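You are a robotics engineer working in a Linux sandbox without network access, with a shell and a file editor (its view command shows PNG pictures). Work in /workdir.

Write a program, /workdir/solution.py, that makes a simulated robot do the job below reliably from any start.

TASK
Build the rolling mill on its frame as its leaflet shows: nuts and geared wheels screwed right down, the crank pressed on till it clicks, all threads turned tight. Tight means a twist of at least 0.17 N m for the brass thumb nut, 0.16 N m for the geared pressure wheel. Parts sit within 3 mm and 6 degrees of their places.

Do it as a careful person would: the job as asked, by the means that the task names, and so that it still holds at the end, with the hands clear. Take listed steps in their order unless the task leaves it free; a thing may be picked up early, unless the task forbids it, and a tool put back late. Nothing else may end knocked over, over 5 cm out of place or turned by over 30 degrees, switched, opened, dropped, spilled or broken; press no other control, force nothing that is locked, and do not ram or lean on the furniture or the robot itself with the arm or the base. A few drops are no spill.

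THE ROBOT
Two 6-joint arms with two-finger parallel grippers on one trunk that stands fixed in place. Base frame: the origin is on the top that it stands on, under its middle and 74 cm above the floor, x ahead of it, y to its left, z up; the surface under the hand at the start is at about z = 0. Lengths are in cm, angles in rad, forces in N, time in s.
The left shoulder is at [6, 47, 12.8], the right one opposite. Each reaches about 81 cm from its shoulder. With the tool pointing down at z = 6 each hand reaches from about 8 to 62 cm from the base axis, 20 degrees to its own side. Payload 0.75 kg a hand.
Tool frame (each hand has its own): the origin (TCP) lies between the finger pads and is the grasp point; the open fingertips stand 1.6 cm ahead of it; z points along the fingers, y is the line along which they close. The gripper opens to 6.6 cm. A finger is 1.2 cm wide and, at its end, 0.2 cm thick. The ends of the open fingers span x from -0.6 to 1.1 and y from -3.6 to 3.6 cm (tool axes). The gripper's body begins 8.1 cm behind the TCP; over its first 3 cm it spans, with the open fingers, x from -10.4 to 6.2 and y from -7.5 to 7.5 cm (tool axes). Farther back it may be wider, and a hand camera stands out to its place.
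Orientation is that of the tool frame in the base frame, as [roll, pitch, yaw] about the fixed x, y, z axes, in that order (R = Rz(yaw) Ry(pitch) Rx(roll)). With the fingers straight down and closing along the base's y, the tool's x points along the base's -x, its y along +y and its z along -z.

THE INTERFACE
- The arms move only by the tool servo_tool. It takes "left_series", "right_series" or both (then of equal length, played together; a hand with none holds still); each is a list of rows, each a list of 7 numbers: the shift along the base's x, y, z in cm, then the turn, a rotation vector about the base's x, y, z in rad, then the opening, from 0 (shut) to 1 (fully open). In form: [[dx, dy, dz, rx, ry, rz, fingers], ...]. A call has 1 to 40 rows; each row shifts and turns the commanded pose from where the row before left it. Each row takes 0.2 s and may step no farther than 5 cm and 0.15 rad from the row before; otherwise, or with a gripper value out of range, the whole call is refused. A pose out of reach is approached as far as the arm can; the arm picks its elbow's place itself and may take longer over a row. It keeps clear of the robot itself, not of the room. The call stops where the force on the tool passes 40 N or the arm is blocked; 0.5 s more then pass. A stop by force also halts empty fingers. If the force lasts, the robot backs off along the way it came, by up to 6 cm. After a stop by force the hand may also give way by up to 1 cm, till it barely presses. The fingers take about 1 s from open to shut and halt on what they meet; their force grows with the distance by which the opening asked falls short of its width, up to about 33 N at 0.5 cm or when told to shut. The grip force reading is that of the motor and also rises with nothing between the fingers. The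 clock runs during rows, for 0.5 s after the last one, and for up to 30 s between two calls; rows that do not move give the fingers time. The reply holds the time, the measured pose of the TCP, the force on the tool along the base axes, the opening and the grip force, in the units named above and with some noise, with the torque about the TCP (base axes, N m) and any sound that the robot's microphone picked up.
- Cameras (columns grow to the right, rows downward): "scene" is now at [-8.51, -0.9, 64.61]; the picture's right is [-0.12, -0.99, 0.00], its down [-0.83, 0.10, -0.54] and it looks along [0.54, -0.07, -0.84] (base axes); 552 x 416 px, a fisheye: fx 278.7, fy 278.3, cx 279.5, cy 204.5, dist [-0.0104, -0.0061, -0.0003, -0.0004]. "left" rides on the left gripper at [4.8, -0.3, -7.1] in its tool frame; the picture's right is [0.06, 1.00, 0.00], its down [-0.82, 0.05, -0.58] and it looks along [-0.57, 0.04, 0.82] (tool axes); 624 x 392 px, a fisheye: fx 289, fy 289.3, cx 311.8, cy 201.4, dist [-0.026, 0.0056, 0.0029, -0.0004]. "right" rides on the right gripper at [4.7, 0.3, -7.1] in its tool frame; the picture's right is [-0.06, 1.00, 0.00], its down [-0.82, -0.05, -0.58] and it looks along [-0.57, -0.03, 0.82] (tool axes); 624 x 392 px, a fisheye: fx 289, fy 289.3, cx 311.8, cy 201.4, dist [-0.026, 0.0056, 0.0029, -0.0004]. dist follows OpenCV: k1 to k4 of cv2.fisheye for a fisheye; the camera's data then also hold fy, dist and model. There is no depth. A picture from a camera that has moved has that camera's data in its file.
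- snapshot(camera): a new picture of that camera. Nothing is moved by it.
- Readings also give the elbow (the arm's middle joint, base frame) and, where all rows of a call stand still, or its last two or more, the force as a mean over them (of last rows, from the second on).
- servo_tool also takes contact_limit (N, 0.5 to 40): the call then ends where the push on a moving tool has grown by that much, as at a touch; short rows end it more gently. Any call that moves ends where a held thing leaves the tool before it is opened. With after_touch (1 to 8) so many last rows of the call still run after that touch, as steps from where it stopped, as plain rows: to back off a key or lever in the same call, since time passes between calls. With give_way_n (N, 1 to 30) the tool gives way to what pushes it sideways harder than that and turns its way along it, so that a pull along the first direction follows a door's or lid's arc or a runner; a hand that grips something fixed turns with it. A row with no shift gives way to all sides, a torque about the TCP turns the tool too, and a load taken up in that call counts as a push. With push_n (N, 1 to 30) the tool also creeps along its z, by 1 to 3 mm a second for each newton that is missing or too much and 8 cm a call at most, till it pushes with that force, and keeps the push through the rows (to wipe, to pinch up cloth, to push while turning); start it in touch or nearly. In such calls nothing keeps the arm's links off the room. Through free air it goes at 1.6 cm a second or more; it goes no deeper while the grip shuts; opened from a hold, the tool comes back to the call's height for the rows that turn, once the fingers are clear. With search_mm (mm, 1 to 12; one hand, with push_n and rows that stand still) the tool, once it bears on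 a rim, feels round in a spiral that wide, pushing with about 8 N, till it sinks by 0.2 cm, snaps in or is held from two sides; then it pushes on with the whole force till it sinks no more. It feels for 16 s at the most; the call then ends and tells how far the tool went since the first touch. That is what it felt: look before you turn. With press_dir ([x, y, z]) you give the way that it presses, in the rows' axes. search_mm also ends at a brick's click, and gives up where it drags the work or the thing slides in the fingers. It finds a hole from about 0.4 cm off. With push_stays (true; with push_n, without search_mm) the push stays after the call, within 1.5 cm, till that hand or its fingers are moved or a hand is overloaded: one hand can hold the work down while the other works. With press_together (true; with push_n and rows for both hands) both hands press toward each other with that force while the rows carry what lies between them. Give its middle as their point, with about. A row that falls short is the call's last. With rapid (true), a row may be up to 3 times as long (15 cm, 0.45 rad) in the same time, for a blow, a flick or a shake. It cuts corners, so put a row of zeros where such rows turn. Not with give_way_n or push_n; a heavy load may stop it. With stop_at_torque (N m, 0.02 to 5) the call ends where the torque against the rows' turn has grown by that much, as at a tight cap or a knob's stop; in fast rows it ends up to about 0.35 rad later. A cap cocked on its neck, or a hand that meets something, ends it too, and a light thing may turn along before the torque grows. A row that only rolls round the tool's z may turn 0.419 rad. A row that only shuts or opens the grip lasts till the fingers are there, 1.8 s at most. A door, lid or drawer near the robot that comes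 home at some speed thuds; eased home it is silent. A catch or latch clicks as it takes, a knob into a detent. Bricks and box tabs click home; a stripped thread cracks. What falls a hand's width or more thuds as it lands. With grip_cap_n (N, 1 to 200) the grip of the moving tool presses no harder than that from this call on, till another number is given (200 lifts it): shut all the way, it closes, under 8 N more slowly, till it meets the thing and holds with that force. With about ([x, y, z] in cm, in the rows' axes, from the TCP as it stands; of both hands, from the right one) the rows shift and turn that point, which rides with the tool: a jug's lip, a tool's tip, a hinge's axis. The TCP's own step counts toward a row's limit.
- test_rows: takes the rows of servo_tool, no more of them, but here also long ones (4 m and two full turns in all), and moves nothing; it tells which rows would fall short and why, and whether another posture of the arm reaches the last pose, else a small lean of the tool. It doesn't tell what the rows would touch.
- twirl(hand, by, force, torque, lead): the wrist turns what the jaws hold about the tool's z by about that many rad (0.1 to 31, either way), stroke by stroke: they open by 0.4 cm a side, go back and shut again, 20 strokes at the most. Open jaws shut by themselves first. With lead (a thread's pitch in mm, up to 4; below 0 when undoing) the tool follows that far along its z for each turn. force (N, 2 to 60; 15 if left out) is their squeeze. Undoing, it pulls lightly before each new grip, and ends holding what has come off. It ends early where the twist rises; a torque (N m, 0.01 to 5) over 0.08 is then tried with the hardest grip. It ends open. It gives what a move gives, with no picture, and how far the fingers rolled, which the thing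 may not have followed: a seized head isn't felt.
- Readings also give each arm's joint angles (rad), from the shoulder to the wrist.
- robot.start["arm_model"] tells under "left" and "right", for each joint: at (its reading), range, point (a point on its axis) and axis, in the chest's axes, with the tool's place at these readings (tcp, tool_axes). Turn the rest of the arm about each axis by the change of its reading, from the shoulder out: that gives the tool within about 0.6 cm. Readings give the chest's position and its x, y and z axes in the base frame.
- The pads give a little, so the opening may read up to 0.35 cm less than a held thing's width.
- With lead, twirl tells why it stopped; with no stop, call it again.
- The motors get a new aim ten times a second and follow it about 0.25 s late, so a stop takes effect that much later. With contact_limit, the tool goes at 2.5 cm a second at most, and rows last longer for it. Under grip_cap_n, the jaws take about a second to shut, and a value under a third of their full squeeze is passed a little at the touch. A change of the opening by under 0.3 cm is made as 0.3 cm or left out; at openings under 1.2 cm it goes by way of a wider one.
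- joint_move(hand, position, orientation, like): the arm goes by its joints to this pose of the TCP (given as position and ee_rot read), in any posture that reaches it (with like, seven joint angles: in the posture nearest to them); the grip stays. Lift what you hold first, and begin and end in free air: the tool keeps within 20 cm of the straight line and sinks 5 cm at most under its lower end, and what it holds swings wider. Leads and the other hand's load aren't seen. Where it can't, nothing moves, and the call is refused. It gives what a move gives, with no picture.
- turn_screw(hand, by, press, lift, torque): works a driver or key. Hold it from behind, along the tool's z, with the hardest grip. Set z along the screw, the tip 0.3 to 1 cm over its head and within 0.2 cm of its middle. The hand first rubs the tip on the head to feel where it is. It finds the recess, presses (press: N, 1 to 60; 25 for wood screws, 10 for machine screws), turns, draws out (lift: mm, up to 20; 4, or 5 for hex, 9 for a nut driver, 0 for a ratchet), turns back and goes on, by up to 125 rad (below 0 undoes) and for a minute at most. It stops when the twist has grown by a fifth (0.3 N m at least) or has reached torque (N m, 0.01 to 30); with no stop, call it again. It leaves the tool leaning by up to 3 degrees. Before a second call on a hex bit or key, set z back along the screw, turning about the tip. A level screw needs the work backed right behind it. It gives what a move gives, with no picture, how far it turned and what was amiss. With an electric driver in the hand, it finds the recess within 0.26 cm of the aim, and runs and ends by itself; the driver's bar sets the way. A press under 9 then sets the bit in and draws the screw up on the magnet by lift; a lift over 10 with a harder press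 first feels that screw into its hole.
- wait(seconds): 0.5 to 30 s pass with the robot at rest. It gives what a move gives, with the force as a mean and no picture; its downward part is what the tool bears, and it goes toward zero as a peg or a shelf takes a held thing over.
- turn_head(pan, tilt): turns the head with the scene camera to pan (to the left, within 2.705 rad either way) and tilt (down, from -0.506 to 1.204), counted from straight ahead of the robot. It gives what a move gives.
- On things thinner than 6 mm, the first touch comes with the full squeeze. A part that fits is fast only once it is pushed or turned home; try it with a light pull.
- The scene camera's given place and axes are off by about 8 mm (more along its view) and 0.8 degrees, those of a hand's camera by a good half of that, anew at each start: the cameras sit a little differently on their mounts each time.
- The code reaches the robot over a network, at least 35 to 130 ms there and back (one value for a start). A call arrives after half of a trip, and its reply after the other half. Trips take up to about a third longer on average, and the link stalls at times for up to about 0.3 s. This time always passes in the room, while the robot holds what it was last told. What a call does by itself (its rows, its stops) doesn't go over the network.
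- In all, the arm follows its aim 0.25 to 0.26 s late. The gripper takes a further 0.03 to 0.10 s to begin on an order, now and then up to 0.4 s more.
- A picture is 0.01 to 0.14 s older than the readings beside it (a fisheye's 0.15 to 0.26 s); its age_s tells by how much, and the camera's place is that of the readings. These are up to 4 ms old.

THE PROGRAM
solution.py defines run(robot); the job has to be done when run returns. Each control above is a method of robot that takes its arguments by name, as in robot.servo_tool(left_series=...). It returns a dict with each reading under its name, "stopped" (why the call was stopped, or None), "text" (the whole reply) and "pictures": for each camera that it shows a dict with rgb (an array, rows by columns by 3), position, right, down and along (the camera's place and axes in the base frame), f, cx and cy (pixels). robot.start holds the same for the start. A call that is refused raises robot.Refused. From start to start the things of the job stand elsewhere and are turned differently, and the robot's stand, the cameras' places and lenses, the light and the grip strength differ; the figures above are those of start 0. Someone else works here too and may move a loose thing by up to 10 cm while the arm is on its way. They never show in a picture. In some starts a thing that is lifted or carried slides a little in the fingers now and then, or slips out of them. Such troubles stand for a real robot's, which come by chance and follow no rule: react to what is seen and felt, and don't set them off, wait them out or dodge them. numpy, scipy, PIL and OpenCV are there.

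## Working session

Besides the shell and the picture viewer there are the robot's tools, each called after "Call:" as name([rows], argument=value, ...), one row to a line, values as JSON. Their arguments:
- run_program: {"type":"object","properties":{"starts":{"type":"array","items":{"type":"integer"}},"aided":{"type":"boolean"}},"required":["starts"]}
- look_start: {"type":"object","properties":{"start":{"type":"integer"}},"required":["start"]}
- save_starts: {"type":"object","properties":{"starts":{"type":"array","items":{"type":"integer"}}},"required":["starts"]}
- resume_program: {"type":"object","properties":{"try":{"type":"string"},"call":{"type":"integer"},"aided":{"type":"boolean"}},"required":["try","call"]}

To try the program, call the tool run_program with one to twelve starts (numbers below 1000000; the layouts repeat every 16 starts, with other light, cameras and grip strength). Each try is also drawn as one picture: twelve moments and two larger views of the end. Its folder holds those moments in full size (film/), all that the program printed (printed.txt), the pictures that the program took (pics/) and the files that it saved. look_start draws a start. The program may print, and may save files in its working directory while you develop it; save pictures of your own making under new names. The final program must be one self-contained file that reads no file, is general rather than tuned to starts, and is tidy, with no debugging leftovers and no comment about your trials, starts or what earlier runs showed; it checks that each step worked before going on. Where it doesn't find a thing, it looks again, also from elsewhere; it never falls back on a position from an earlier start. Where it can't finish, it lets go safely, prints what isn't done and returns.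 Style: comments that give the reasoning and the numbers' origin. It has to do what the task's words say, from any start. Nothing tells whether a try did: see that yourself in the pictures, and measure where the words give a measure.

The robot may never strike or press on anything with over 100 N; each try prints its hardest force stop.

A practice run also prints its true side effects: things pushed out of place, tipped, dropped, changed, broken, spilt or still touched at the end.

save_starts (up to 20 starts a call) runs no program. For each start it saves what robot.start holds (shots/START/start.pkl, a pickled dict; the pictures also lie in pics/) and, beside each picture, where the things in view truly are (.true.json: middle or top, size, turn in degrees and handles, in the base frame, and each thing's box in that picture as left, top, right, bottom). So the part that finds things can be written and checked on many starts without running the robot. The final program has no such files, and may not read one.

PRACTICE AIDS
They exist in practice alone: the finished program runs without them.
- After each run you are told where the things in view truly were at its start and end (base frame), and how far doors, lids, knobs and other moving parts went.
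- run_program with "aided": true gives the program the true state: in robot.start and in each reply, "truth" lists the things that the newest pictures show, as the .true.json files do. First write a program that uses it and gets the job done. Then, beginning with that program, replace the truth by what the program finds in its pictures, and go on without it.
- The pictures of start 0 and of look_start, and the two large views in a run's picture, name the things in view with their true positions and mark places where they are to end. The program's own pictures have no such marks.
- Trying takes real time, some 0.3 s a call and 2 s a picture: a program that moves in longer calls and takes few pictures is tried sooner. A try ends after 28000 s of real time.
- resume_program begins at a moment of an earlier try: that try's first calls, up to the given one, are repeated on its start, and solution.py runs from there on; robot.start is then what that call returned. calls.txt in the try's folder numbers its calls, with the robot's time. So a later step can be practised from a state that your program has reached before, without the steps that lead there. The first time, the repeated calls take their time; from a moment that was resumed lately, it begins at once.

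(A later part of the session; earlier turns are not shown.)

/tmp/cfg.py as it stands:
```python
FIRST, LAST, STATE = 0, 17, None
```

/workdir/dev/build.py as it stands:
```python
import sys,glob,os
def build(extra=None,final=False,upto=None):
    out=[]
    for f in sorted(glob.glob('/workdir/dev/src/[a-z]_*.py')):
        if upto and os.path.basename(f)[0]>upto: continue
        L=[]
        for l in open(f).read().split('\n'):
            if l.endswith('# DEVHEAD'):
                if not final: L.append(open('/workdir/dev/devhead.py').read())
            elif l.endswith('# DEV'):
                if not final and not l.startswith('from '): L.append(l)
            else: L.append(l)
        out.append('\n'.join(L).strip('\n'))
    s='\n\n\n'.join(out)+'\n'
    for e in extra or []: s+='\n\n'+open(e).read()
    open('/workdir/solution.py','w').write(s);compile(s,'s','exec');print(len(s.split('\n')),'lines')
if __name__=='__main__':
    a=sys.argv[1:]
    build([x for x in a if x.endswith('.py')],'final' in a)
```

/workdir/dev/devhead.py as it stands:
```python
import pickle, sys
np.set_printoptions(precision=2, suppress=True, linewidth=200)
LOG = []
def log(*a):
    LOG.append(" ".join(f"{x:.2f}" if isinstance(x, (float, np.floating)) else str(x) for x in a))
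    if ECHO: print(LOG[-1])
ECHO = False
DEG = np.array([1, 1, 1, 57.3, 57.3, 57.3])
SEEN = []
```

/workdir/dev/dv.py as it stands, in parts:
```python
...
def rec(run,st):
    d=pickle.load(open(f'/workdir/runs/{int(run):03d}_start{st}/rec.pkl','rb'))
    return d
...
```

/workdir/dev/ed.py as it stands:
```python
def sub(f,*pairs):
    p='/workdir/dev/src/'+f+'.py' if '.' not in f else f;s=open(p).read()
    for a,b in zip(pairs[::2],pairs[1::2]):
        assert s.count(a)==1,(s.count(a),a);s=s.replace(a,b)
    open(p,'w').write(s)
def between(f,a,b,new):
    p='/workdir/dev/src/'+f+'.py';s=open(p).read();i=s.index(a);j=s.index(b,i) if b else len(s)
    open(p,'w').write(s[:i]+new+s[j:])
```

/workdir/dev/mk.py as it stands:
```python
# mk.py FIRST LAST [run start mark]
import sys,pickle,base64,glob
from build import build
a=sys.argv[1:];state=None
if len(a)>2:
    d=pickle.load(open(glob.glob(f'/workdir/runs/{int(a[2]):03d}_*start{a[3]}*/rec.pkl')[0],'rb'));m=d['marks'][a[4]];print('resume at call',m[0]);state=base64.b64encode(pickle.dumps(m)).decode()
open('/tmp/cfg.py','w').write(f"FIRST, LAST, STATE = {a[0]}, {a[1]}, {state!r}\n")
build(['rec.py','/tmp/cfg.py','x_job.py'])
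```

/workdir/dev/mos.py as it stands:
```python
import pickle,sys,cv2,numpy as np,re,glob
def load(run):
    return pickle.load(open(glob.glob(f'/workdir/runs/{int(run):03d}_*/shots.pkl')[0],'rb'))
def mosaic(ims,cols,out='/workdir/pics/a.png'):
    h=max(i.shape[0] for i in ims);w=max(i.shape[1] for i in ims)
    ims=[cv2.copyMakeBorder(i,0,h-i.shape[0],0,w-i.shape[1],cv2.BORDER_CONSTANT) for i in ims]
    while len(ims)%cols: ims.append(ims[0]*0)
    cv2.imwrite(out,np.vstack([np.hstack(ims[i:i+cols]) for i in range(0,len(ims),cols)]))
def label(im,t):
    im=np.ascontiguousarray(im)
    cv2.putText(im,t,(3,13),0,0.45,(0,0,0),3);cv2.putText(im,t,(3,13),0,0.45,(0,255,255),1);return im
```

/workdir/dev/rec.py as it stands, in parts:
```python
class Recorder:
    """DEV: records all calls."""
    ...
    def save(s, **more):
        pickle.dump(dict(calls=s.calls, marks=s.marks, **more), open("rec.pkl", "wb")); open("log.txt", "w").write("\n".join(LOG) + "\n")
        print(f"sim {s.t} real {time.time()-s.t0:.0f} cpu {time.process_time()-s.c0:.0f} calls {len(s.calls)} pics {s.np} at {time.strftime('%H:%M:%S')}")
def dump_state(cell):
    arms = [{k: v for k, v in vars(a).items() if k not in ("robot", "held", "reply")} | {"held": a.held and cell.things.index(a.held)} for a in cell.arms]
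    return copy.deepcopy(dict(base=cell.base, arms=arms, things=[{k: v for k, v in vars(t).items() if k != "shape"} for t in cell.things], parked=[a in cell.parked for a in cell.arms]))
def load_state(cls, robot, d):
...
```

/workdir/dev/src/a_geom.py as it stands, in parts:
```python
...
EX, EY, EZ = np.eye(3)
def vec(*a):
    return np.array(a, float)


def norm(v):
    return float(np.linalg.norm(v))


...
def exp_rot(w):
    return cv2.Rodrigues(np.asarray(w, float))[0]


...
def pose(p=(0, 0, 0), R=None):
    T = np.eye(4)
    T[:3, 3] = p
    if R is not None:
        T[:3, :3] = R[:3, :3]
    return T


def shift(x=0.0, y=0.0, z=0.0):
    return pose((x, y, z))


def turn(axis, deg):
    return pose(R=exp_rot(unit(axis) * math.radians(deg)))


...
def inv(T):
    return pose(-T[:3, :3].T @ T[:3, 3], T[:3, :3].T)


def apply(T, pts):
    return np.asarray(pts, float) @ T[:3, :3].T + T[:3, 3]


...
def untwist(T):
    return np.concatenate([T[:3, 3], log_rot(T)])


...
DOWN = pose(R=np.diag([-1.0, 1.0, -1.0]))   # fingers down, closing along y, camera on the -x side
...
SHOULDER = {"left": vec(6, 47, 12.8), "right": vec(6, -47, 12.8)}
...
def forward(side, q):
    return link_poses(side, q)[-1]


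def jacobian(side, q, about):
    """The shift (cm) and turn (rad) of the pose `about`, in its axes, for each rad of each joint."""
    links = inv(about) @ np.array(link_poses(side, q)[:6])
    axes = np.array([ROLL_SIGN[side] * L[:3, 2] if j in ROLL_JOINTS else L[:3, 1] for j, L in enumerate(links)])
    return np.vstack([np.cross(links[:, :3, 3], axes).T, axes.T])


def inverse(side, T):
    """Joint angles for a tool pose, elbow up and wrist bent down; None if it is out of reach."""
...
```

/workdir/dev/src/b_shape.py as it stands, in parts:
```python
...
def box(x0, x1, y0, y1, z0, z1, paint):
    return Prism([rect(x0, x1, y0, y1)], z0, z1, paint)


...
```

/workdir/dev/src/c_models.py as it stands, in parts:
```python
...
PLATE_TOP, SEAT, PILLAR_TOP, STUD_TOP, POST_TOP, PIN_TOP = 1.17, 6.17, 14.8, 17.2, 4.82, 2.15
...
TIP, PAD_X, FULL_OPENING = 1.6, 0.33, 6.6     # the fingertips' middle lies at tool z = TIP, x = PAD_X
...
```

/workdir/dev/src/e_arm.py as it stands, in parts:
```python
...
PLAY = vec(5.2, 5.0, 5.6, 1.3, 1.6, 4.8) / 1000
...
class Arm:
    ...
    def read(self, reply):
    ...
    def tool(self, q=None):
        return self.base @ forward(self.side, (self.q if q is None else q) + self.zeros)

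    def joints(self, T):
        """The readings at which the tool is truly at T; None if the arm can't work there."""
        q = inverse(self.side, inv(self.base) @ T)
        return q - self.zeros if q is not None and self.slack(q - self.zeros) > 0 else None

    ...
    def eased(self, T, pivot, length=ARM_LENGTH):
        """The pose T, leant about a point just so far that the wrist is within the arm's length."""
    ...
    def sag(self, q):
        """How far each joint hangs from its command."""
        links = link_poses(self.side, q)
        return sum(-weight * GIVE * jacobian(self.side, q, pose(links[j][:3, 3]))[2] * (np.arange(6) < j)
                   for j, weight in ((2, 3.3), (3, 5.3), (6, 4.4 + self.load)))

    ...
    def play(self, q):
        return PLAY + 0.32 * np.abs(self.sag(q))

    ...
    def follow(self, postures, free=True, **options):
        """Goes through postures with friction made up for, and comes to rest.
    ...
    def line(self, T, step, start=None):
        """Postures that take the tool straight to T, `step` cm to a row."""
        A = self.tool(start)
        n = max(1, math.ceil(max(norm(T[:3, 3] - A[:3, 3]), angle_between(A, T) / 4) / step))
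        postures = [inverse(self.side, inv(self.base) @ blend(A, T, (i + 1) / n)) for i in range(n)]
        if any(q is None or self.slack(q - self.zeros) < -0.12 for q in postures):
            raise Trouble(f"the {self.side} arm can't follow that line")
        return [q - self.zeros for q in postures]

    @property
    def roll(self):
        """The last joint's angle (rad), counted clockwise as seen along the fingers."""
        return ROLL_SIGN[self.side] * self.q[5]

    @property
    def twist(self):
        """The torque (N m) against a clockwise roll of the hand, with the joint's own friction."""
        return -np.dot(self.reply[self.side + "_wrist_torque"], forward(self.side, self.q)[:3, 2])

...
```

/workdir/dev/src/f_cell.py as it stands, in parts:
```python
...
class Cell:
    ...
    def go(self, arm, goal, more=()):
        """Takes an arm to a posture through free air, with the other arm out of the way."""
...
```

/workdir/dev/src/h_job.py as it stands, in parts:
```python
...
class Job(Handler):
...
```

Call:
run_program(starts=[0,1,4,7,8,14], aided=true)

```text
start 0: the program ran to its end; ended at 638 s after 407 calls; force stops 0; side effects: none; picture: runs/015_start0/film.png
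truly, at the start (base frame, cm): bronze bearing saddle middle [6.3, 12.7, 1.2], turned -110.0 degrees; bronze bearing saddle middle [56.0, 28.7, 1.2], turned -128.0 degrees; long drive roll middle [20.3, 29.7, 2.8], turned -8.0 degrees; white bearing spacer middle [40.0, 34.7, 1.8], turned 79.0 degrees; white bearing spacer middle [42.7, 26.2, 1.8], turned 136.0 degrees; short top roll middle [27.0, 29.8, 2.8], turned -8.0 degrees; black bearing shoe middle [34.4, -15.0, 1.2], turned 113.0 degrees; black bearing shoe middle [35.0, 17.3, 1.2], turned -120.0 degrees; mill bridge middle [45.2, 6.8, 2.4], turned 79.0 degrees; pinion tee handle middle [47.4, -13.8, 6.5], turned 88.0 degrees; gear guard middle [14.4, 6.4, 6.7], turned 83.0 degrees; feed guide middle [11.7, -4.5, 4.8], turned -103.0 degrees; brass thumb nut middle [27.3, -13.1, 0.7], turned -122.0 degrees; geared pressure wheel middle [42.8, -4.5, 3.0], turned -173.0 degrees; brass thumb nut middle [18.5, -6.8, 0.7], turned 69.0 degrees; geared pressure wheel middle [55.1, -23.8, 3.0], turned 93.0 degrees
truly, at the end (base frame, cm): long drive roll middle [32.0, 2.7, 8.5], turned 0.0 degrees; white bearing spacer middle [32.0, -1.2, 10.3], turned 90.0 degrees; short top roll middle [32.0, 3.6, 12.1], turned 0.0 degrees; black bearing shoe middle [32.0, 7.2, 13.3], turned -90.0 degrees; mill bridge middle [32.0, 3.0, 17.4], turned 90.0 degrees; pinion tee handle middle [47.4, -13.8, 6.5], turned 88.0 degrees; gear guard middle [32.0, 10.7, 7.9], turned -90.0 degrees; feed guide middle [27.4, 3.0, 6.0], turned -90.0 degrees; brass thumb nut middle [27.3, -13.1, 0.7], turned -122.0 degrees; geared pressure wheel middle [42.8, -4.5, 3.0], turned -173.0 degrees; brass thumb nut middle [29.3, 7.1, 16.9],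 turned 132.0 degrees; geared pressure wheel middle [55.1, -23.8, 3.0], turned 93.0 degrees; mill crank middle [38.5, -21.3, 2.9], turned 16.0 degrees; small acrylic sign middle [28.7, -43.5, 3.5], turned -90.0 degrees; stepped plywood cheek middle [39.0, -40.5, 10.9], turned -90.0 degrees; blue painted spool middle [20.0, -39.3, 2.2], turned 90.0 degrees
FAILED Trouble('no nut is within reach')
sim 638.0 real 888 cpu 53 calls 408 pics 117 at 11:37:57

start 1: the program ran to its end; ended at 480 s after 276 calls; force stops 0; side effects: mill guard is still touched; picture: runs/015_start1/film.png
truly, at the start (base frame, cm): bronze bearing saddle middle [45.1, 15.9, 1.2], turned -32.0 degrees; bronze bearing saddle middle [40.9, 30.2, 1.2], turned 122.0 degrees; long drive roll middle [12.8, 17.4, 2.8], turned -4.0 degrees; white bearing spacer middle [43.7, 45.0, 1.8], turned 157.0 degrees; white bearing spacer middle [46.1, 0.1, 1.8], turned 77.0 degrees; short top roll middle [19.5, 17.9, 2.8], turned -4.0 degrees; black bearing shoe middle [47.0, 6.6, 1.2], turned 12.0 degrees; black bearing shoe middle [56.2, 31.1, 1.2], turned 157.0 degrees; mill bridge middle [31.4, -17.7, 2.4], turned -99.0 degrees; pinion tee handle middle [46.7, -13.3, 6.5], turned 90.0 degrees; gear guard middle [20.9, -0.6, 6.7], turned -90.0 degrees; feed guide middle [12.8, -2.2, 4.8], turned 86.0 degrees; brass thumb nut middle [17.1, -8.0, 0.7], turned 178.0 degrees; geared pressure wheel middle [46.6, -6.3, 3.5], turned 90.0 degrees; brass thumb nut middle [17.6, -17.3, 0.7], turned 108.0 degrees; geared pressure wheel middle [47.5, -29.1, 3.0], turned 146.0 degrees
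truly, at the end (base frame, cm): long drive roll middle [32.0, 2.8, 8.5], turned 0.0 degrees; short top roll middle [32.1, 3.7, 12.1], turned 0.0 degrees; black bearing shoe middle [32.0, -1.1, 13.3], turned 90.0 degrees; black bearing shoe middle [32.0, 7.1, 13.3], turned 91.0 degrees; mill bridge middle [31.4, -17.7, 2.4], turned -99.0 degrees; pinion tee handle middle [46.7, -13.3, 6.5], turned 90.0 degrees; gear guard middle [32.0, 11.3, 9.7], turned -90.0 degrees; feed guide middle [12.8, -2.2, 4.8], turned 86.0 degrees; brass thumb nut middle [17.1, -8.0, 0.7], turned 178.0 degrees; geared pressure wheel middle [46.6, -6.3, 3.5], turned 90.0 degrees; brass thumb nut middle [17.6, -17.3, 0.7], turned 108.0 degrees; geared pressure wheel middle [47.5, -29.1, 3.0], turned 146.0 degrees; mill crank middle [39.7, -26.1, 2.9], turned -95.0 degrees; roll cradle middle [16.0, 17.4, 1.5], turned -94.0 degrees; small acrylic sign middle [28.7, -43.5, 3.5], turned -90.0 degrees; stepped plywood cheek middle [39.0, -40.5, 10.9], turned -90.0 degrees
FAILED Trouble('the guard does not go in')
sim 479.9 real 609 cpu 48 calls 277 pics 77 at 11:33:34

start 4: the program ran to its end; ended at 1025 s after 671 calls; force stops 0; side effects: mill screw1 is still touched; picture: runs/015_start4/film.png
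truly, at the start (base frame, cm): bronze bearing saddle middle [43.7, 10.8, 1.2], turned 76.0 degrees; bronze bearing saddle middle [46.9, 20.0, 1.2], turned 143.0 degrees; long drive roll middle [32.0, 36.8, 2.8], turned -17.0 degrees; white bearing spacer middle [44.0, 49.7, 1.8], turned 116.0 degrees; white bearing spacer middle [21.7, 36.6, 1.8], turned -27.0 degrees; short top roll middle [38.6, 35.7, 2.8], turned -17.0 degrees; black bearing shoe middle [19.3, 14.6, 1.2], turned -41.0 degrees; black bearing shoe middle [32.6, -0.8, 1.2], turned -122.0 degrees; mill bridge middle [24.6, -14.6, 2.4], turned 154.0 degrees; pinion tee handle middle [46.5, -7.5, 6.5], turned 90.0 degrees; gear guard middle [58.9, -20.3, 6.7], turned -12.0 degrees; feed guide middle [7.4, -15.0, 4.8], turned -176.0 degrees; brass thumb nut middle [17.7, 8.4, 0.7], turned 48.0 degrees; geared pressure wheel middle [44.9, 3.6, 3.0], turned 14.0 degrees; brass thumb nut middle [13.5, 3.5, 0.7], turned -41.0 degrees; geared pressure wheel middle [54.1, -11.2, 3.0], turned -93.0 degrees
truly, at the end (base frame, cm): bronze bearing saddle middle [32.0, 8.9, 7.4], turned -90.0 degrees; long drive roll middle [32.0, 12.7, 8.5], turned 0.0 degrees; white bearing spacer middle [32.0, 9.0, 10.3], turned 90.0 degrees; short top roll middle [32.0, 13.8, 12.1], turned 0.0 degrees; black bearing shoe middle [32.0, 8.9, 13.3], turned -90.0 degrees; mill bridge middle [32.0, 13.1, 17.4], turned -90.0 degrees; pinion tee handle middle [46.5, -7.5, 6.5], turned 90.0 degrees; gear guard middle [32.1, 20.7, 7.9], turned -90.0 degrees; feed guide middle [27.4, 13.0, 6.0], turned -90.0 degrees; brass thumb nut middle [34.7, 8.9, 16.9], turned -94.0 degrees; geared pressure wheel middle [31.9, 17.2, 17.5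], turned 25.0 degrees; brass thumb nut middle [29.3, 17.1, 16.9], turned 26.0 degrees; geared pressure wheel middle [54.0, -11.2, 3.0], turned -93.0 degrees; mill crank middle [39.3, -7.2, 2.9], turned 93.0 degrees; screw holder middle [46.5, -7.5, 2.5], turned -90.0 degrees; stepped plywood cheek middle [39.0, -30.5, 10.9], turned -90.0 degrees
FAILED Trouble('the fingers shut to 4.92 cm on the wheel')
sim 1024.9 real 1379 cpu 67 calls 672 pics 176 at 11:46:05

start 7: the program ran to its end; ended at 202 s after 100 calls; force stops 0; side effects: none; picture: runs/015_start7/film.png
truly, at the start (base frame, cm): bronze bearing saddle middle [46.3, 3.3, 1.2], turned 164.0 degrees; bronze bearing saddle middle [46.0, 16.6, 1.2], turned 0.0 degrees; long drive roll middle [26.8, 16.7, 2.8], turned -28.0 degrees; white bearing spacer middle [44.7, -6.5, 1.8], turned 36.0 degrees; white bearing spacer middle [31.5, 29.0, 1.8], turned 74.0 degrees; short top roll middle [33.0, 14.4, 2.8], turned -28.0 degrees; black bearing shoe middle [40.6, 23.7, 1.2], turned -6.0 degrees; black bearing shoe middle [38.0, 34.2, 1.2], turned 156.0 degrees; mill bridge middle [27.7, -25.8, 2.4], turned -105.0 degrees; pinion tee handle middle [46.0, -24.5, 6.5], turned 89.0 degrees; gear guard middle [38.5, -22.7, 6.7], turned -90.0 degrees; feed guide middle [38.8, -16.0, 4.8], turned 97.0 degrees; brass thumb nut middle [11.5, -19.0, 0.7], turned -53.0 degrees; geared pressure wheel middle [46.1, -17.5, 3.5], turned 89.0 degrees; brass thumb nut middle [3.0, -14.4, 0.7], turned -151.0 degrees; geared pressure wheel middle [53.6, -43.3, 3.0], turned -19.0 degrees
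truly, at the end (base frame, cm): bronze bearing saddle middle [32.0, -11.1, 7.4], turned 89.0 degrees; bronze bearing saddle middle [32.0, -2.9, 7.4], turned -90.0 degrees; long drive roll middle [14.1, 1.0, 1.8], turned 0.0 degrees; white bearing spacer middle [44.7, -6.5, 1.8], turned 36.0 degrees; white bearing spacer middle [31.5, 29.0, 1.8], turned 74.0 degrees; short top roll middle [32.8, 14.5, 2.8], turned 151.0 degrees; black bearing shoe middle [40.6, 23.7, 1.2], turned -6.0 degrees; black bearing shoe middle [38.0, 34.2, 1.2], turned 156.0 degrees; mill bridge middle [27.7, -25.8, 2.4], turned -105.0 degrees; pinion tee handle middle [46.0, -24.5, 6.5], turned 89.0 degrees; gear guard middle [38.5, -22.7, 6.7], turned -90.0 degrees; feed guide middle [38.8, -16.0, 4.8], turned 97.0 degrees; brass thumb nut middle [11.5, -19.0, 0.7], turned -53.0 degrees; geared pressure wheel middle [46.1, -17.5, 3.5], turned 89.0 degrees; brass thumb nut middle [3.0, -14.4, 0.7], turned -151.0 degrees; geared pressure wheel middle [53.6, -43.3, 3.0], turned -19.0 degrees
FAILED Trouble('the drive roll is not where it was')
sim 202.3 real 279 cpu 36 calls 101 pics 32 at 11:27:47

start 8: the program ran to its end; ended at 219 s after 112 calls; force stops 0; side effects: none; picture: runs/015_start8/film.png
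truly, at the start (base frame, cm): bronze bearing saddle middle [33.3, 28.8, 1.2], turned 0.0 degrees; bronze bearing saddle middle [57.5, 25.8, 1.2], turned -24.0 degrees; long drive roll middle [14.6, 14.4, 2.8], turned -39.0 degrees; white bearing spacer middle [43.8, 26.4, 1.8], turned -153.0 degrees; white bearing spacer middle [39.5, 17.5, 1.8], turned 27.0 degrees; short top roll middle [20.3, 11.0, 2.8], turned -39.0 degrees; black bearing shoe middle [43.0, 10.7, 1.2], turned 24.0 degrees; black bearing shoe middle [47.1, -1.9, 1.2], turned 171.0 degrees; mill bridge middle [30.2, -28.2, 2.4], turned -74.0 degrees; pinion tee handle middle [46.5, -27.5, 6.5], turned 90.0 degrees; gear guard middle [18.5, -10.1, 6.7], turned 19.0 degrees; feed guide middle [41.4, -42.7, 4.8], turned -24.0 degrees; brass thumb nut middle [15.4, -16.9, 0.7], turned 74.0 degrees; geared pressure wheel middle [46.3, -11.9, 3.0], turned -75.0 degrees; brass thumb nut middle [7.1, -15.7, 0.7], turned 54.0 degrees; geared pressure wheel middle [55.7, -37.1, 3.0], turned 130.0 degrees
truly, at the end (base frame, cm): bronze bearing saddle middle [32.0, -2.9, 7.4], turned -90.0 degrees; bronze bearing saddle middle [32.0, -11.1, 7.4], turned -90.0 degrees; long drive roll middle [11.5, -2.0, 1.8], turned 0.0 degrees; white bearing spacer middle [43.8, 26.4, 1.8], turned -153.0 degrees; white bearing spacer middle [39.5, 17.5, 1.8], turned 27.0 degrees; short top roll middle [20.4, 10.9, 2.8], turned -39.0 degrees; black bearing shoe middle [43.0, 10.7, 1.2], turned 24.0 degrees; black bearing shoe middle [47.1, -1.9, 1.2], turned 171.0 degrees; mill bridge middle [30.2, -28.2, 2.4], turned -74.0 degrees; pinion tee handle middle [46.5, -27.5, 6.5], turned 90.0 degrees; gear guard middle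 [18.5, -10.1, 6.7], turned 19.0 degrees; feed guide middle [41.4, -42.7, 4.8], turned -24.0 degrees; brass thumb nut middle [15.4, -16.9, 0.7], turned 74.0 degrees; geared pressure wheel middle [46.3, -11.9, 3.0], turned -75.0 degrees; brass thumb nut middle [7.1, -15.7, 0.7], turned 54.0 degrees; geared pressure wheel middle [55.7, -37.1, 3.0], turned 130.0 degrees
FAILED Trouble('the drive roll is not where it was')
sim 218.6 real 279 cpu 35 calls 113 pics 35 at 11:28:06

start 14: the program ran to its end; ended at 342 s after 200 calls; force stops 0; side effects: none; picture: runs/015_start14/film.png
truly, at the start (base frame, cm): bronze bearing saddle middle [47.5, 26.6, 1.2], turned -69.0 degrees; bronze bearing saddle middle [56.7, 51.8, 1.2], turned -78.0 degrees; long drive roll middle [23.6, 50.3, 2.8], turned -8.0 degrees; white bearing spacer middle [40.2, 50.8, 1.8], turned -24.0 degrees; white bearing spacer middle [41.1, 31.8, 1.8], turned 166.0 degrees; short top roll middle [30.2, 50.3, 2.8], turned -8.0 degrees; black bearing shoe middle [43.2, 43.0, 1.2], turned -152.0 degrees; black bearing shoe middle [3.4, 32.6, 1.2], turned -115.0 degrees; mill bridge middle [4.7, 20.0, 2.4], turned -66.0 degrees; pinion tee handle middle [46.7, -0.3, 6.5], turned 91.0 degrees; gear guard middle [37.7, 4.8, 6.7], turned -161.0 degrees; feed guide middle [25.2, -4.8, 4.8], turned 152.0 degrees; brass thumb nut middle [16.3, 19.5, 0.7], turned 22.0 degrees; geared pressure wheel middle [44.6, 15.3, 3.0], turned 132.0 degrees; brass thumb nut middle [19.1, 7.9, 0.7], turned 53.0 degrees; geared pressure wheel middle [50.4, -8.5, 3.0], turned -78.0 degrees
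truly, at the end (base frame, cm): bronze bearing saddle middle [32.0, 18.8, 7.4], turned -90.0 degrees; long drive roll middle [32.0, 22.9, 8.5], turned 0.0 degrees; white bearing spacer middle [32.0, 18.8, 10.3], turned -90.0 degrees; short top roll middle [32.0, 23.7, 12.1], turned 0.0 degrees; black bearing shoe middle [40.6, 34.7, 1.2], turned -125.0 degrees; black bearing shoe middle [8.6, 22.9, 1.2], turned 162.0 degrees; mill bridge middle [4.7, 20.0, 2.4], turned -65.0 degrees; pinion tee handle middle [46.7, -0.3, 6.5], turned 91.0 degrees; gear guard middle [37.7, 4.8, 6.7], turned -161.0 degrees; feed guide middle [25.2, -4.8, 4.8], turned 152.0 degrees; brass thumb nut middle [16.3, 19.5, 0.7], turned 22.0 degrees; geared pressure wheel middle [44.6, 15.3, 3.0], turned 132.0 degrees; brass thumb nut middle [19.1, 7.9, 0.7], turned 53.0 degrees; geared pressure wheel middle [50.4, -8.5, 3.0], turned -78.0 degrees; mill crank middle [37.4, -5.4, 2.9], turned 107.0 degrees; white painted spool middle [20.0, -13.5, 2.2], turned 90.0 degrees
FAILED Trouble('the shoe is not where it was')
sim 341.9 real 442 cpu 47 calls 201 pics 65 at 11:30:28
```

```bash
cd /workdir/dev; ./lg 15 14 "== gear side shoe" "^  File\|^    " 30 | cut -c1-160; echo; ./lg 15 1 "== gear guard" "^  File\|^    " 22 | cut -c1-160; echo;  ./lg 15 7 "== drive roll" "^  File\|^    " 22 | cut -c1-160
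```

```text
===== gear side shoe 270.10
fetch gear side shoe left lean 0 [11.18 20.07 .02] relay False
locate shoe .62 .96 [ .05 .05 -. -.07 -.02 .15]
locate shoe .63 .92 [ .04 -.03 -.04 -.12 -.01 .04]
pick error [ .04 -.02 1.63]
grip 2.27 2.31 33.00
lifted [-.04 -.09 3.1 ] [.0, -.2, -3.9]
held shoe .53 .97 176.00 [ . -.01 .01 .14 -.64 -.07]
#166 servo_tool t=285.7 stopped in row 8 (left hand): the held thing left the tool
 held alternatives .21 .17 .22 .18
held shoe .21 .53 106.00 [-.01 -.01 .03 .29 -.87 -.05]
steer [ .06 -.06 -.15 -.04 -.05 .09] [-.4, -.1, 1.9] .00
 held alternatives .18 .28 .38 .40
held shoe .40 .55 70.50 [ -.01 .02 1.27 .75 -16.78 -.24]
offer [-.39 -.06 -1.33 .75 16.73 .15]
steer [-.16 .1 .19 .1 .15 -. ] [-3.7, 1.2, -1.3] .00
 held alternatives .22 .33 .35 .29
held shoe .33 .62 69.00 [-.55 .09 .95 -.62 -9.21 -.6 ]
offer [-.81 -.04 -.92 -.68 9.45 .21]
steer [ .03 .05 -.05 .13 -. -.08] [-4.2, 1.7, -1.2] .00
 held alternatives .19 .27 .29 .25
held shoe .27 .79 50.00 [-1.04 .07 .21 -.44 -7.31 .17]
offer [-1.31 -.01 -.73 -.05 7.29 -.54]
steer [ .01 -.06 .01 -.32 .03 -.13] [-4.2, 3.4, -.9] .00
entered after 1
steer [ .02 -.09 -.1 -.12 -.11 .01] [3.7, -2.8, .8] .00
steer [ .05 -.11 -.02 -.43 -.19 -.08] [.1, -.5, 1.9] .00
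===== crank side shoe 308.30
fetch crank side shoe left lean 0 [-28.71 9.59 -.02] relay [-15.58 -22.71 . ]
locate shoe .59 .89 [-.03 .04 .09 .18 -.1 -.4 ]

/workdir/runs/015_start1/log.txt:===== gear guard 401.50
/workdir/runs/015_start1/log.txt:fetch gear guard left lean -12 [-11.12 -3.6 .01] relay False
/workdir/runs/015_start1/log.txt:locate guard .70 .87 [ .04 -.05 -.06 -.11 .02 .67]
/workdir/runs/015_start1/log.txt:locate guard .76 .99 [ .04 -.03 -.04 -.05 -.05 -.29]
/workdir/runs/015_start1/log.txt:pick error [ .1 -.18 1.66]
/workdir/runs/015_start1/log.txt:pick error [ .03 -.09 1.67]
/workdir/runs/015_start1/log.txt:grip 5.11 5.18 33.20
/workdir/runs/015_start1/log.txt:lifted [.06 . 2.88] [.1, .7, -4.1]
/workdir/runs/015_start1/log.txt:held guard .72 .99 275.00 [ .09 .01 -.05 -.11 .19 -.14]
/workdir/runs/015_start1/log.txt:held guard .67 .99 277.00 [ . -. -. -.13 .02 -.14]
/workdir/runs/015_start1/log.txt:steer [ .09 -.07 .02 -.48 .06 .35] [-3.0, 4.9, -2.4] 5.11
/workdir/runs/015_start1/log.txt:held guard .72 .99 277.00 [-. . -. .02 -. .03]
/workdir/runs/015_start1/log.txt:offer [ .08 -.09 .04 -.53 .08 .31]
/workdir/runs/015_start1/log.txt:steer [ .24 -.69 .76 -1.21 -.88 -.19] [2.3, -2.7, 11.4] 5.11
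/workdir/runs/015_start1/log.txt:steer [ .01 .05 -.03 .28 -.27 -.14] [-2.7, 4.0, -2.6] 5.11
/workdir/runs/015_start1/log.txt:steer [ .09 -.58 .65 -.98 -.37 -.14] [.5, -3.0, 10.8] 5.11
/workdir/runs/015_start1/log.txt:steer [-.02 -.17 .06 -.19 -.11 -.23] [-1.9, 2.1, -3.7] 5.11
/workdir/runs/015_start1/log.txt:steer [ .15 -.39 .62 -.57 -.26 .14] [.8, -2.2, 8.7] 5.11
/workdir/runs/015_start1/log.txt:steer [ .09 .08 -.01 .31 -.13 .1 ] [-.2, .0, -3.8] 5.11
/workdir/runs/015_start1/log.txt:steer [ .08 -.48 .54 -.95 -.35 .51] [1.4, -3.7, 9.5] 5.11
/workdir/runs/015_start1/log.txt:steer [ .03 .02 .11 -.08 -.04 .18] [-3.1, 4.2, -2.3] 5.11
/workdir/runs/015_start1/log.txt:held guard .76 1.00 221.50 [-.04 . -.06 .41 9.01 -.02]

===== drive roll 161.60
fetch drive roll left lean 0 [-5.12 23.98 2.7 ] relay [-18.41 8.1 1.89]
locate drive roll .32 .77 [ .01 .04 .04 .25 -.14 .05]
locate drive roll .27 .75 [-.02 .01 .07 .11 -.11 .05]
pick error [-.24 .01 1.43]
pick error [-.06 -.05 1.69]
grip 3.43 3.48 33.20
lifted [-.16 .1 4.26] [.1, -.9, -8.9]
held drive roll .35 .60 497.00 [-.06 -. .02 .1 .38 -.08]
held drive roll .37 .55 500.00 [-.02 . .02 .08 -.16 -.16]
steer [ .18 .09 -.08 -.09 -.21 .21] [-.1, -1.0, -4.3] 3.43
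steer [ .13 .13 .04 .34 .02 -.17] [-.9, 8.0, -.9] 3.43
fetch drive roll right lean 0 [-18.26 8. 1.96] relay False
locate drive roll .31 .84 [ .32 .18 -.23 -.13 -.02 .11]
locate drive roll .23 .75 [-.02 -.02 .06 -.16 .01 .09]
Traceback (most recent call last):
<run_path>.Trouble: the drive roll is not where it was
```

```bash
cd /workdir/dev; ./lg 15 4 "== gear side nut" "^  File\|^    \|^held\|^lifted\|^down\|^spun" 130 | cut -c1-130 | awk '/^tight/{printf "%s/%s ", $(NF-3), $(NF-1); next} {print}'
```

```text
===== gear side nut 554.40
fetch gear side nut left lean 0 [-18.47 -9.48 -. ] relay False
locate nut .56 .84 [-.12 .06 .11 -.02 . -.57]
locate nut .48 .75 [ .04 -.04 -.03 -.04 -.01 .05]
pick error [ .13 -.05 1.7 ]
grip 2.17 2.27 32.70
steer [-.05 .01 .09 .08 .05 -.02] [.4, .0, 1.9] 2.17
offer [-.04 .02 .13 .16 -.02 .06]
steer [-.02 .01 .13 -.04 -.02 -.32] [-.7, 1.1, 7.7] 2.17
entered after 1
steer [-.02 .01 .37 -.15 .28 .11] [-.2, 1.4, 12.3] 2.17
steer [-.02 -.04 -.85 -.06 .05 -.24] [-.4, -.2, -20.2] 2.05
#411 servo_tool t=692.4 stopped in row 3 (left hand): the torque grew by the amount asked
.17/30.0, .15/29.0, .07/30.0, .02/30.0, .12/30.0, .34/29.0, .38/27.0, .20/26.0, .21/26.0, .03/26.0, .11/26.0, .06/26.0, .16/26.0, .32/26.0, .42/26.0, ===== crank side nut 725.10
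fetch crank side nut left lean 0 [-14.33 -4.67 -. ] relay False
locate nut .61 .92 [-.08 -.03 .04 -.02 .02 .64]
locate nut .54 .88 [-.03 .04 .04 -.01 -.03 .44]
pick error [ .01 -.13 1.76]
pick error [ .07 -.01 1.62]
grip 2.05 2.27 33.10
steer [ .02 .01 .18 .09 -.05 .26] [2.9, -3.0, 2.0] 2.02
offer [ .04 .03 .19 .25 -.18 .34]
steer [. .01 .06 .09 .11 .06] [1.3, -2.0, 5.8] 2.02
entered after 1
steer [ . .02 .31 .39 -.01 -.02] [1.0, -3.4, 8.4] 2.02
steer [-. -.04 -.88 -.96 -.14 .03] [-6.0, 8.5, -10.3] 2.02
#547 servo_tool t=864.2 stopped in row 12 (left hand): the torque grew by the amount asked
.32/-86.0, .37/-89.0, .43/-92.0, .13/-92.0, .35/-92.0, .42/-94.0, ===== gear side wheel 888.50
fetch gear side wheel left lean 0 [12.92 -9.46 .03] relay False
locate wheel .55 .92 [ .08 .06 -.05 -.02 -.01 .31]
locate wheel .45 .92 [-.08 -.02 -.03 .04 .02 -.08]
pick error [ .36 -.03 2.18]
pick error [ .14 -. 2.16]
grip 5.10 5.66 32.60
steer [-.03 -.02 -.05 .1 -.11 -.09] [4.5, -3.5, .9] 5.10
offer [-.05 .01 -.03 .2 .05 -.18]
steer [-.01 .02 .15 -.31 -.11 -.15] [2.5, -2.9, .0] 5.10
entered after 1
steer [ .02 .02 .27 -.23 -.17 -.08] [-.9, .3, 11.2] 5.05
steer [-.04 -.04 -.88 -.52 .14 -.14] [.3, .6, -23.1] 5.00
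#635 servo_tool t=985.2 stopped in row 15 (left hand): the torque grew by the amount asked
.36/31.0, .32/29.0, .35/25.0, 1.10/25.0, ===== crank side wheel 1009.00
fetch crank side wheel right lean -12 [ 22.12 -24.35 -.03] relay [-14.34 -12.11 . ]
locate wheel .58 .97 [-.07 .12 -.1 .09 -.02 -.01]
locate wheel .53 .96 [-.04 .01 -.01 .03 . .02]
pick error [-.07 -.02 1.83]
pick error [.31 .13 2.42]
grip 4.92 5.66 32.90
Traceback (most recent call last):
<run_path>.Trouble: the fingers shut to 4.92 cm on the wheel
```

```bash
cd /workdir/dev; sed -i 's/grep -v "^#/grep -hv "^#/; s/start\$2\*\/log/start$2\/log/' lg; sed -i 's/start{a\[3\]}\*/start{a[3]}/' mk.py
cat > t34.py <<'E'
from dv import *
from scipy.optimize import least_squares
def data(run,st,side):
    d=rec(run,st);C=d['calls'];job=load_state(Job,None,d['state']);arm=job.arms[side=='right'];arm.held=None;arm.load=0
    arm.read(C[0][2]);T=forward(side,arm.q-arm.sag(arm.q));out=[];qp=arm.q
    for n,kw,r in C[1:]:
        if n!='servo_tool' or side+'_series' not in kw: continue
        if r['stopped'] or 'out of reach' in r['text']: break
        Ts=[T]
        for row in kw[side+'_series']: T=pose(T[:3,3]+row[:3],exp_rot(row[3:6])@T[:3,:3]);Ts.append(T)
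        arm.read(r);qs=[inverse(side,t) for t in Ts]
        if any(q is None for q in qs): qp=arm.q;continue
        dq=np.diff(qs,axis=0);dq=dq[np.abs(dq).sum(1)>1e-9]
        if len(dq)>1 and r[side+'_finger_force']<10 and len(kw[side+'_series'])<40 and not np.any(kw[side+'_series'][-1][:6]):
            s=np.sign(dq[-1]);run_=np.abs(np.where(np.cumprod(np.sign(dq[::-1])==s,0),dq[::-1],0).sum(0))
            out.append((T,arm.q,arm.sag(arm.q),s*(run_>2.6*arm.play(arm.q)+.004)))
        qp=arm.q
    return out
if __name__=='__main__':
  for st in (0,1,4,7,8,14):
    for side in ('left','right'):
        D=data(15,st,side)
        if len(D)<25: continue
        Q,G,S=(np.array([x[k] for x in D]) for k in (1,2,3))
        def res(p):
            qc=np.array([(lambda q:q if q is not None else x[1])(inverse(side,pose(x[0][:3,3]+p[:3],x[0][:3,:3]@exp_rot(p[3:6]/100)))) for x in D])
            g=np.ones(6);g[1:3]=p[12:14]
            return ((qc-Q+G*g-S*p[6:12]*(PLAY+.32*np.abs(G)))*np.abs(S)*1000)
        f=least_squares(lambda p:res(p).ravel(),np.r_[np.zeros(6),np.ones(8)],loss='soft_l1')
        R=res(f.x);print(st,side,len(D),'play',f.x[6:12],'sag',f.x[12:],'rms',np.sqrt((R**2).sum(0)/np.abs(S).sum(0)),'med',np.array([np.median(np.abs(R[S[:,j]!=0,j])) for j in range(5)]))
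E
python t34.py
```

```text
0 left 66 play [0.98 0.81 1.07 0.01 1.19 0.71] sag [0.81 1.09] rms [3.48 5.25 6.61 3.08 5.8  4.88] med [2.38 3.69 3.16 1.82 2.77]
1 left 44 play [1.33 1.05 1.05 1.72 0.95 0.87] sag [1.15 0.79] rms [1.86 4.54 7.15 2.79 4.16 3.1 ] med [1.69 1.33 2.74 1.21 2.09]
```

```bash
cd /workdir/dev; cat > t34.py <<'E'
from dv import *
def data(run,st):
  d=rec(run,st);C=d['calls'];job=load_state(Job,None,d['state']);res={}
  for arm in job.arms:
    side=arm.side;arm.held=None;arm.load=0;arm.read(C[0][2]);lead=np.zeros(6);sp=np.zeros(6);out=[]
    for i,(n,kw,r) in enumerate(C):
        if n!='servo_tool' or side+'_series' not in kw: continue
        q0=arm.q;T=forward(side,arm.q-arm.sag(arm.q)+lead);Ts=[T];rows=kw[side+'_series']
        for row in rows: T=pose(T[:3,3]+row[:3],exp_rot(row[3:6])@T[:3,:3]);Ts.append(T)
        arm.read(r);qs=[inverse(side,t) for t in Ts];play=arm.play(arm.q)
        if r['stopped'] or any(q is None for q in qs): lead=np.zeros(6);sp=np.zeros(6);continue
        lead=qs[-1]+arm.sag(arm.q)-arm.q
        dq=np.diff(qs,axis=0);dq=dq[np.abs(dq).sum(1)>1e-9]
        if len(dq)<2 or np.any(rows[-1][:6]): sp=np.zeros(6);continue
        s=np.sign(dq[-1]);run_=np.abs(np.where(np.cumprod(np.sign(dq[::-1])==s,0),dq[::-1],0).sum(0));s=s*(run_>2.6*play+.004)*(np.abs(arm.q-q0)>play)
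        if abs(r[side+'_force'][2])>5.5: s=s*0
        out.append((i,s,sp,(lead-s*play)*1000,play*1000,arm.q,arm.q-q0,arm.sag(arm.q)-arm.sag(q0),dq[-1]))
        lead=np.where(s!=0,s*play,np.clip(lead,-3*play,3*play));sp=s
    res[side]=out
  return res
if __name__=='__main__':
  for st in (0,1,4,14):
    for side,D in data(15,st).items():
        if len(D)<25: continue
        S,SP,R,P,Q,DQ=(np.array([x[k] for x in D]) for k in (1,2,3,4,5,6));o=''
        for j in range(5):
            small=np.abs(DQ).max(1)<0.3
            rev=(S[:,j]*SP[:,j]<0)&small;same=(S[:,j]*SP[:,j]>0)&small
            k=np.median(R[rev,j]*S[rev,j]/2/P[rev,j]) if rev.any() else 0
            o+=f' | {1+k:.2f} r{rev.sum()}:{np.median(np.abs(R[rev,j]-2*k*S[rev,j]*P[rev,j])) if rev.any() else 0:.1f} s{same.sum()}:{np.median(np.abs(R[same,j])) if same.any() else 0:.1f}'
        print(st,side,o)
E
python t34.py
```

```text
0 left  | 1.03 r4:0.7 s0:0.0 | 1.00 r9:2.7 s11:2.5 | 0.82 r13:4.1 s42:4.9 | 1.99 r2:0.1 s4:3.1 | 2.20 r8:4.5 s56:4.4
1 left  | 1.45 r1:0.0 s0:0.0 | 1.06 r7:3.0 s9:5.2 | 1.22 r11:5.8 s26:5.3 | 0.87 r2:0.5 s4:1.9 | 0.47 r8:2.3 s39:3.4
4 left  | 0.62 r2:3.8 s1:0.1 | 0.92 r8:3.5 s16:2.4 | 1.05 r11:4.7 s49:3.6 | 1.38 r4:2.0 s0:0.0 | 1.79 r8:1.6 s64:2.6
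4 right  | 1.00 r0:0.0 s0:0.0 | 1.00 r0:0.0 s3:2.5 | 0.88 r3:7.7 s5:4.9 | 1.00 r0:0.0 s1:4.5 | -0.04 r1:0.0 s9:4.0
14 left  | 1.00 r0:0.0 s2:1.3 | 0.88 r4:2.7 s14:3.2 | 0.71 r3:2.0 s34:3.0 | 0.72 r3:0.8 s3:4.7 | 0.40 r2:1.5 s43:3.7
```

```bash
cd /workdir/dev; cat > t35.py <<'E'
from dv import *
run,st,side,a,b=sys.argv[1:];d=rec(run,st);C=d['calls'];job=load_state(Job,None,d['state']);arm=job.arms[side=='right'];arm.held=None;arm.load=0
if not a.isdigit(): a=d['marks'][a][0]+1;b=a+int(b)
T=None
for i in range(int(a),min(int(b),len(C))):
    n,kw,r=C[i]
    if side+'_series' not in kw: continue
    arm.read(r)
    if T is None: T=forward(side,arm.q-arm.sag(arm.q))
    else:
        for row in kw[side+'_series']: T=pose(T[:3,3]+row[:3],exp_rot(row[3:6])@T[:3,:3])
    qc=inverse(side,T)
    print(i,len(kw[side+'_series']),r['time_s'],np.round(arm.q[:5],3).tolist(),qc is not None and np.round((qc-arm.q+arm.sag(arm.q))[:5]*1000,1),T[:3,3]-forward(side,arm.q)[:3,3],r[side+'_force'])
print(arm.play(arm.q)*1000,arm.sag(arm.q)*1000)
E
python t35.py 15 4 left "gear side wheel" 12; python t35.py 15 4 right "crank side wheel" 12
```

```text
579 14 893.7 [0.833, 0.846, 0.545, 0.024, 1.731] [-0. -0.  0.  0. -0.] [ 0.06 -0.07  1.67] [-6.4, 5.9, -1.4]
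581 7 895.9 [0.835, 0.972, 0.483, 0.021, 1.663] [  9.7 -12.6  26.    0.2  -8.8] [-0.4  -0.42  1.73] [1.6, -1.6, 1.8]
583 7 898.1 [0.833, 0.985, 0.56, 0.021, 1.608] [  0.8 -21.7  41.5   4.6 -20.2] [-0.03 -0.18  1.79] [-3.4, 3.4, 0.4]
584 4 899.5 [0.833, 0.983, 0.563, 0.025, 1.596] [ 11.4 -44.7  37.3   3.9 -19.9] [-0.36 -0.71  3.27] [3.3, -3.5, -1.3]
585 1 900.2 [0.832, 0.982, 0.565, 0.024, 1.592] [  6.2 -32.1  31.2   3.4 -15.6] [-0.15 -0.48  2.72] [3.5, -2.6, -1.1]
586 1 901.7 [0.832, 0.982, 0.56, 0.025, 1.604] [  6.2 -31.3  35.9   3.1 -27.7] [-0.05 -0.59  2.53] [-6.4, 6.1, -0.2]
587 7 903.7 [0.837, 0.935, 0.487, 0.024, 1.662] [  8.6 -39.2  21.9   1.3  -6.1] [-0.41 -0.35  3.4 ] [9.9, -10.4, 0.1]
589 17 907.9 [0.84, 0.121, 1.38, 0.045, 1.656] [ 17.  -19.1  -2.9  -1.    3.7] [-0.69 -0.2   1.74] [4.4, -4.3, 1.5]
[ 5.2  10.15  8.56  1.44  1.62  4.8 ] [ 0.   16.1   9.25 -0.42 -0.07  0.  ]
664 17 1017.2 [0.543, 0.78, 0.688, 0.265, 1.553] [ 0. -0.  0. -0. -0.] [0.07 0.1  1.74] [-8.9, -6.0, -2.6]
666 7 1019.3 [0.545, 0.874, 0.674, 0.27, 1.472] [  0.1  16.9 -27.4  -2.2  11.9] [0.38 0.25 1.68] [-8.9, -6.8, -1.2]
668 7 1021.5 [0.546, 0.908, 0.706, 0.271, 1.413] [-5.9  1.6 12.7 -1.1 -0.2] [ 0.28 -0.22  1.34] [-3.3, -2.0, 0.4]
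669 3 1022.6 [0.544, 0.904, 0.737, 0.272, 1.395] [ -9.5 -20.1   0.5  -5.7   7.9] [ 0.62 -0.35  2.98] [11.1, 6.4, -0.2]
670 1 1023.4 [0.544, 0.902, 0.746, 0.271, 1.395] [-5.  -5.1 -4.8 -2.9  8.4] [ 0.46 -0.07  2.26] [-0.1, -0.2, -0.3]
671 1 1024.9 [0.544, 0.898, 0.752, 0.272, 1.388] [ -4.9  -2.  -11.2  -3.9  15.4] [ 0.44 -0.09  2.26] [9.2, 4.7, 3.2]
[ 5.2  13.14  8.66  2.11  1.73  4.8 ] [ 0.   25.45  9.58 -2.52  0.42 -0.  ]
```

```bash
cd /workdir/dev; python - <<'E'
from ed import *
sub('e_arm','''    @property
    def roll(self)''','''    def nudge(self, T, pivot, step, least=1.0):
        """Postures for a short way to T, exact at the pivot and up to a degree off in their lean.

        A stiff joint that would have less than its play to go can't be placed that finely, so it
        stays where it is and the joints beyond it make up for that."""
        q, free = self.line(T, 99)[-1], np.ones(6, bool)
        J = jacobian(self.side, q + self.zeros, inv(self.base) @ pose(pivot)) * vec(1, 1, 1, 2, 2, 2)[:, None]
        for j in (0, 1, 2):
            if abs(q[j] - self.q[j]) < least * self.play(q)[j] * (0.4 if j == 2 else 1):
                free[j], rows = False, np.arange(6) != (2 if j == 2 and not free[1] else 6)
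                q[free] += np.linalg.lstsq(J[rows][:, free], J[rows, j] * (q[j] - self.q[j]), rcond=None)[0]
                q[j] = self.q[j]
        return np.linspace(self.q, q, 1 + len(self.line(T, step)))[1:]

    @property
    def roll(self)''')
E
cat > x_fine.py <<'E'
def run(robot):
    robot = Recorder(robot); job = Job(robot); rng = np.random.default_rng(1); out = []
    unknown = [([box(-60, 60, -80, 80, 0, STUD_TOP, None)], np.eye(4))]
    try:
      for arm, reach, z in ((job.arms[0], 47, 22), (job.arms[0], 52, 22), (job.arms[1], 40, 22), (job.arms[1], 51.5, 22)):
        b = -40 * arm.sign
        T0 = job.base @ pose(SHOULDER[arm.side] * (1, 1, 0)) @ turn(EZ, b) @ shift(reach, 0, z) @ DOWN
        job.go(arm, arm.joints(arm.eased(T0, T0[:3, 3])), unknown)
        for k in range(45):
            mode = k // 5 % 3
            T = pose(np.append(rng.normal(size=2) * 0.1, (2.6, 0.4, 0.4, -0.4, 0.4)[k % 5])) @ T0
            if k % 5 in (2, 3): T[:2, 3] = last[:2, 3]
            last = T; p = apply(T, TIP * EZ); T = arm.eased(T, p)
            arm.follow(arm.line(T, 0.5) if mode == 0 else arm.nudge(T, p, 0.5, (0, 1, 2)[mode]))
            e = untwist(inv(pose(p)) @ arm.tool() @ inv(T) @ pose(p)) * DEG
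            out.append((reach, mode, k % 5, norm(e[:2]), abs(e[2]), norm(e[3:])))
      out = np.array(out)
      for reach in (40, 47, 51.5, 52):
        for mode in range(3):
            o = out[(out[:, 0] == reach) & (out[:, 1] == mode)]
            print(reach, mode, *[np.array([o[o[:, 2] == k, c].mean() for k in range(1, 5)]) for c in (3, 4)], o[:, 5].max().round(1))
    finally:
        robot.save(out=out, state=dump_state(job))
E
python build.py rec.py x_fine.py
```

```text
1889 lines
```

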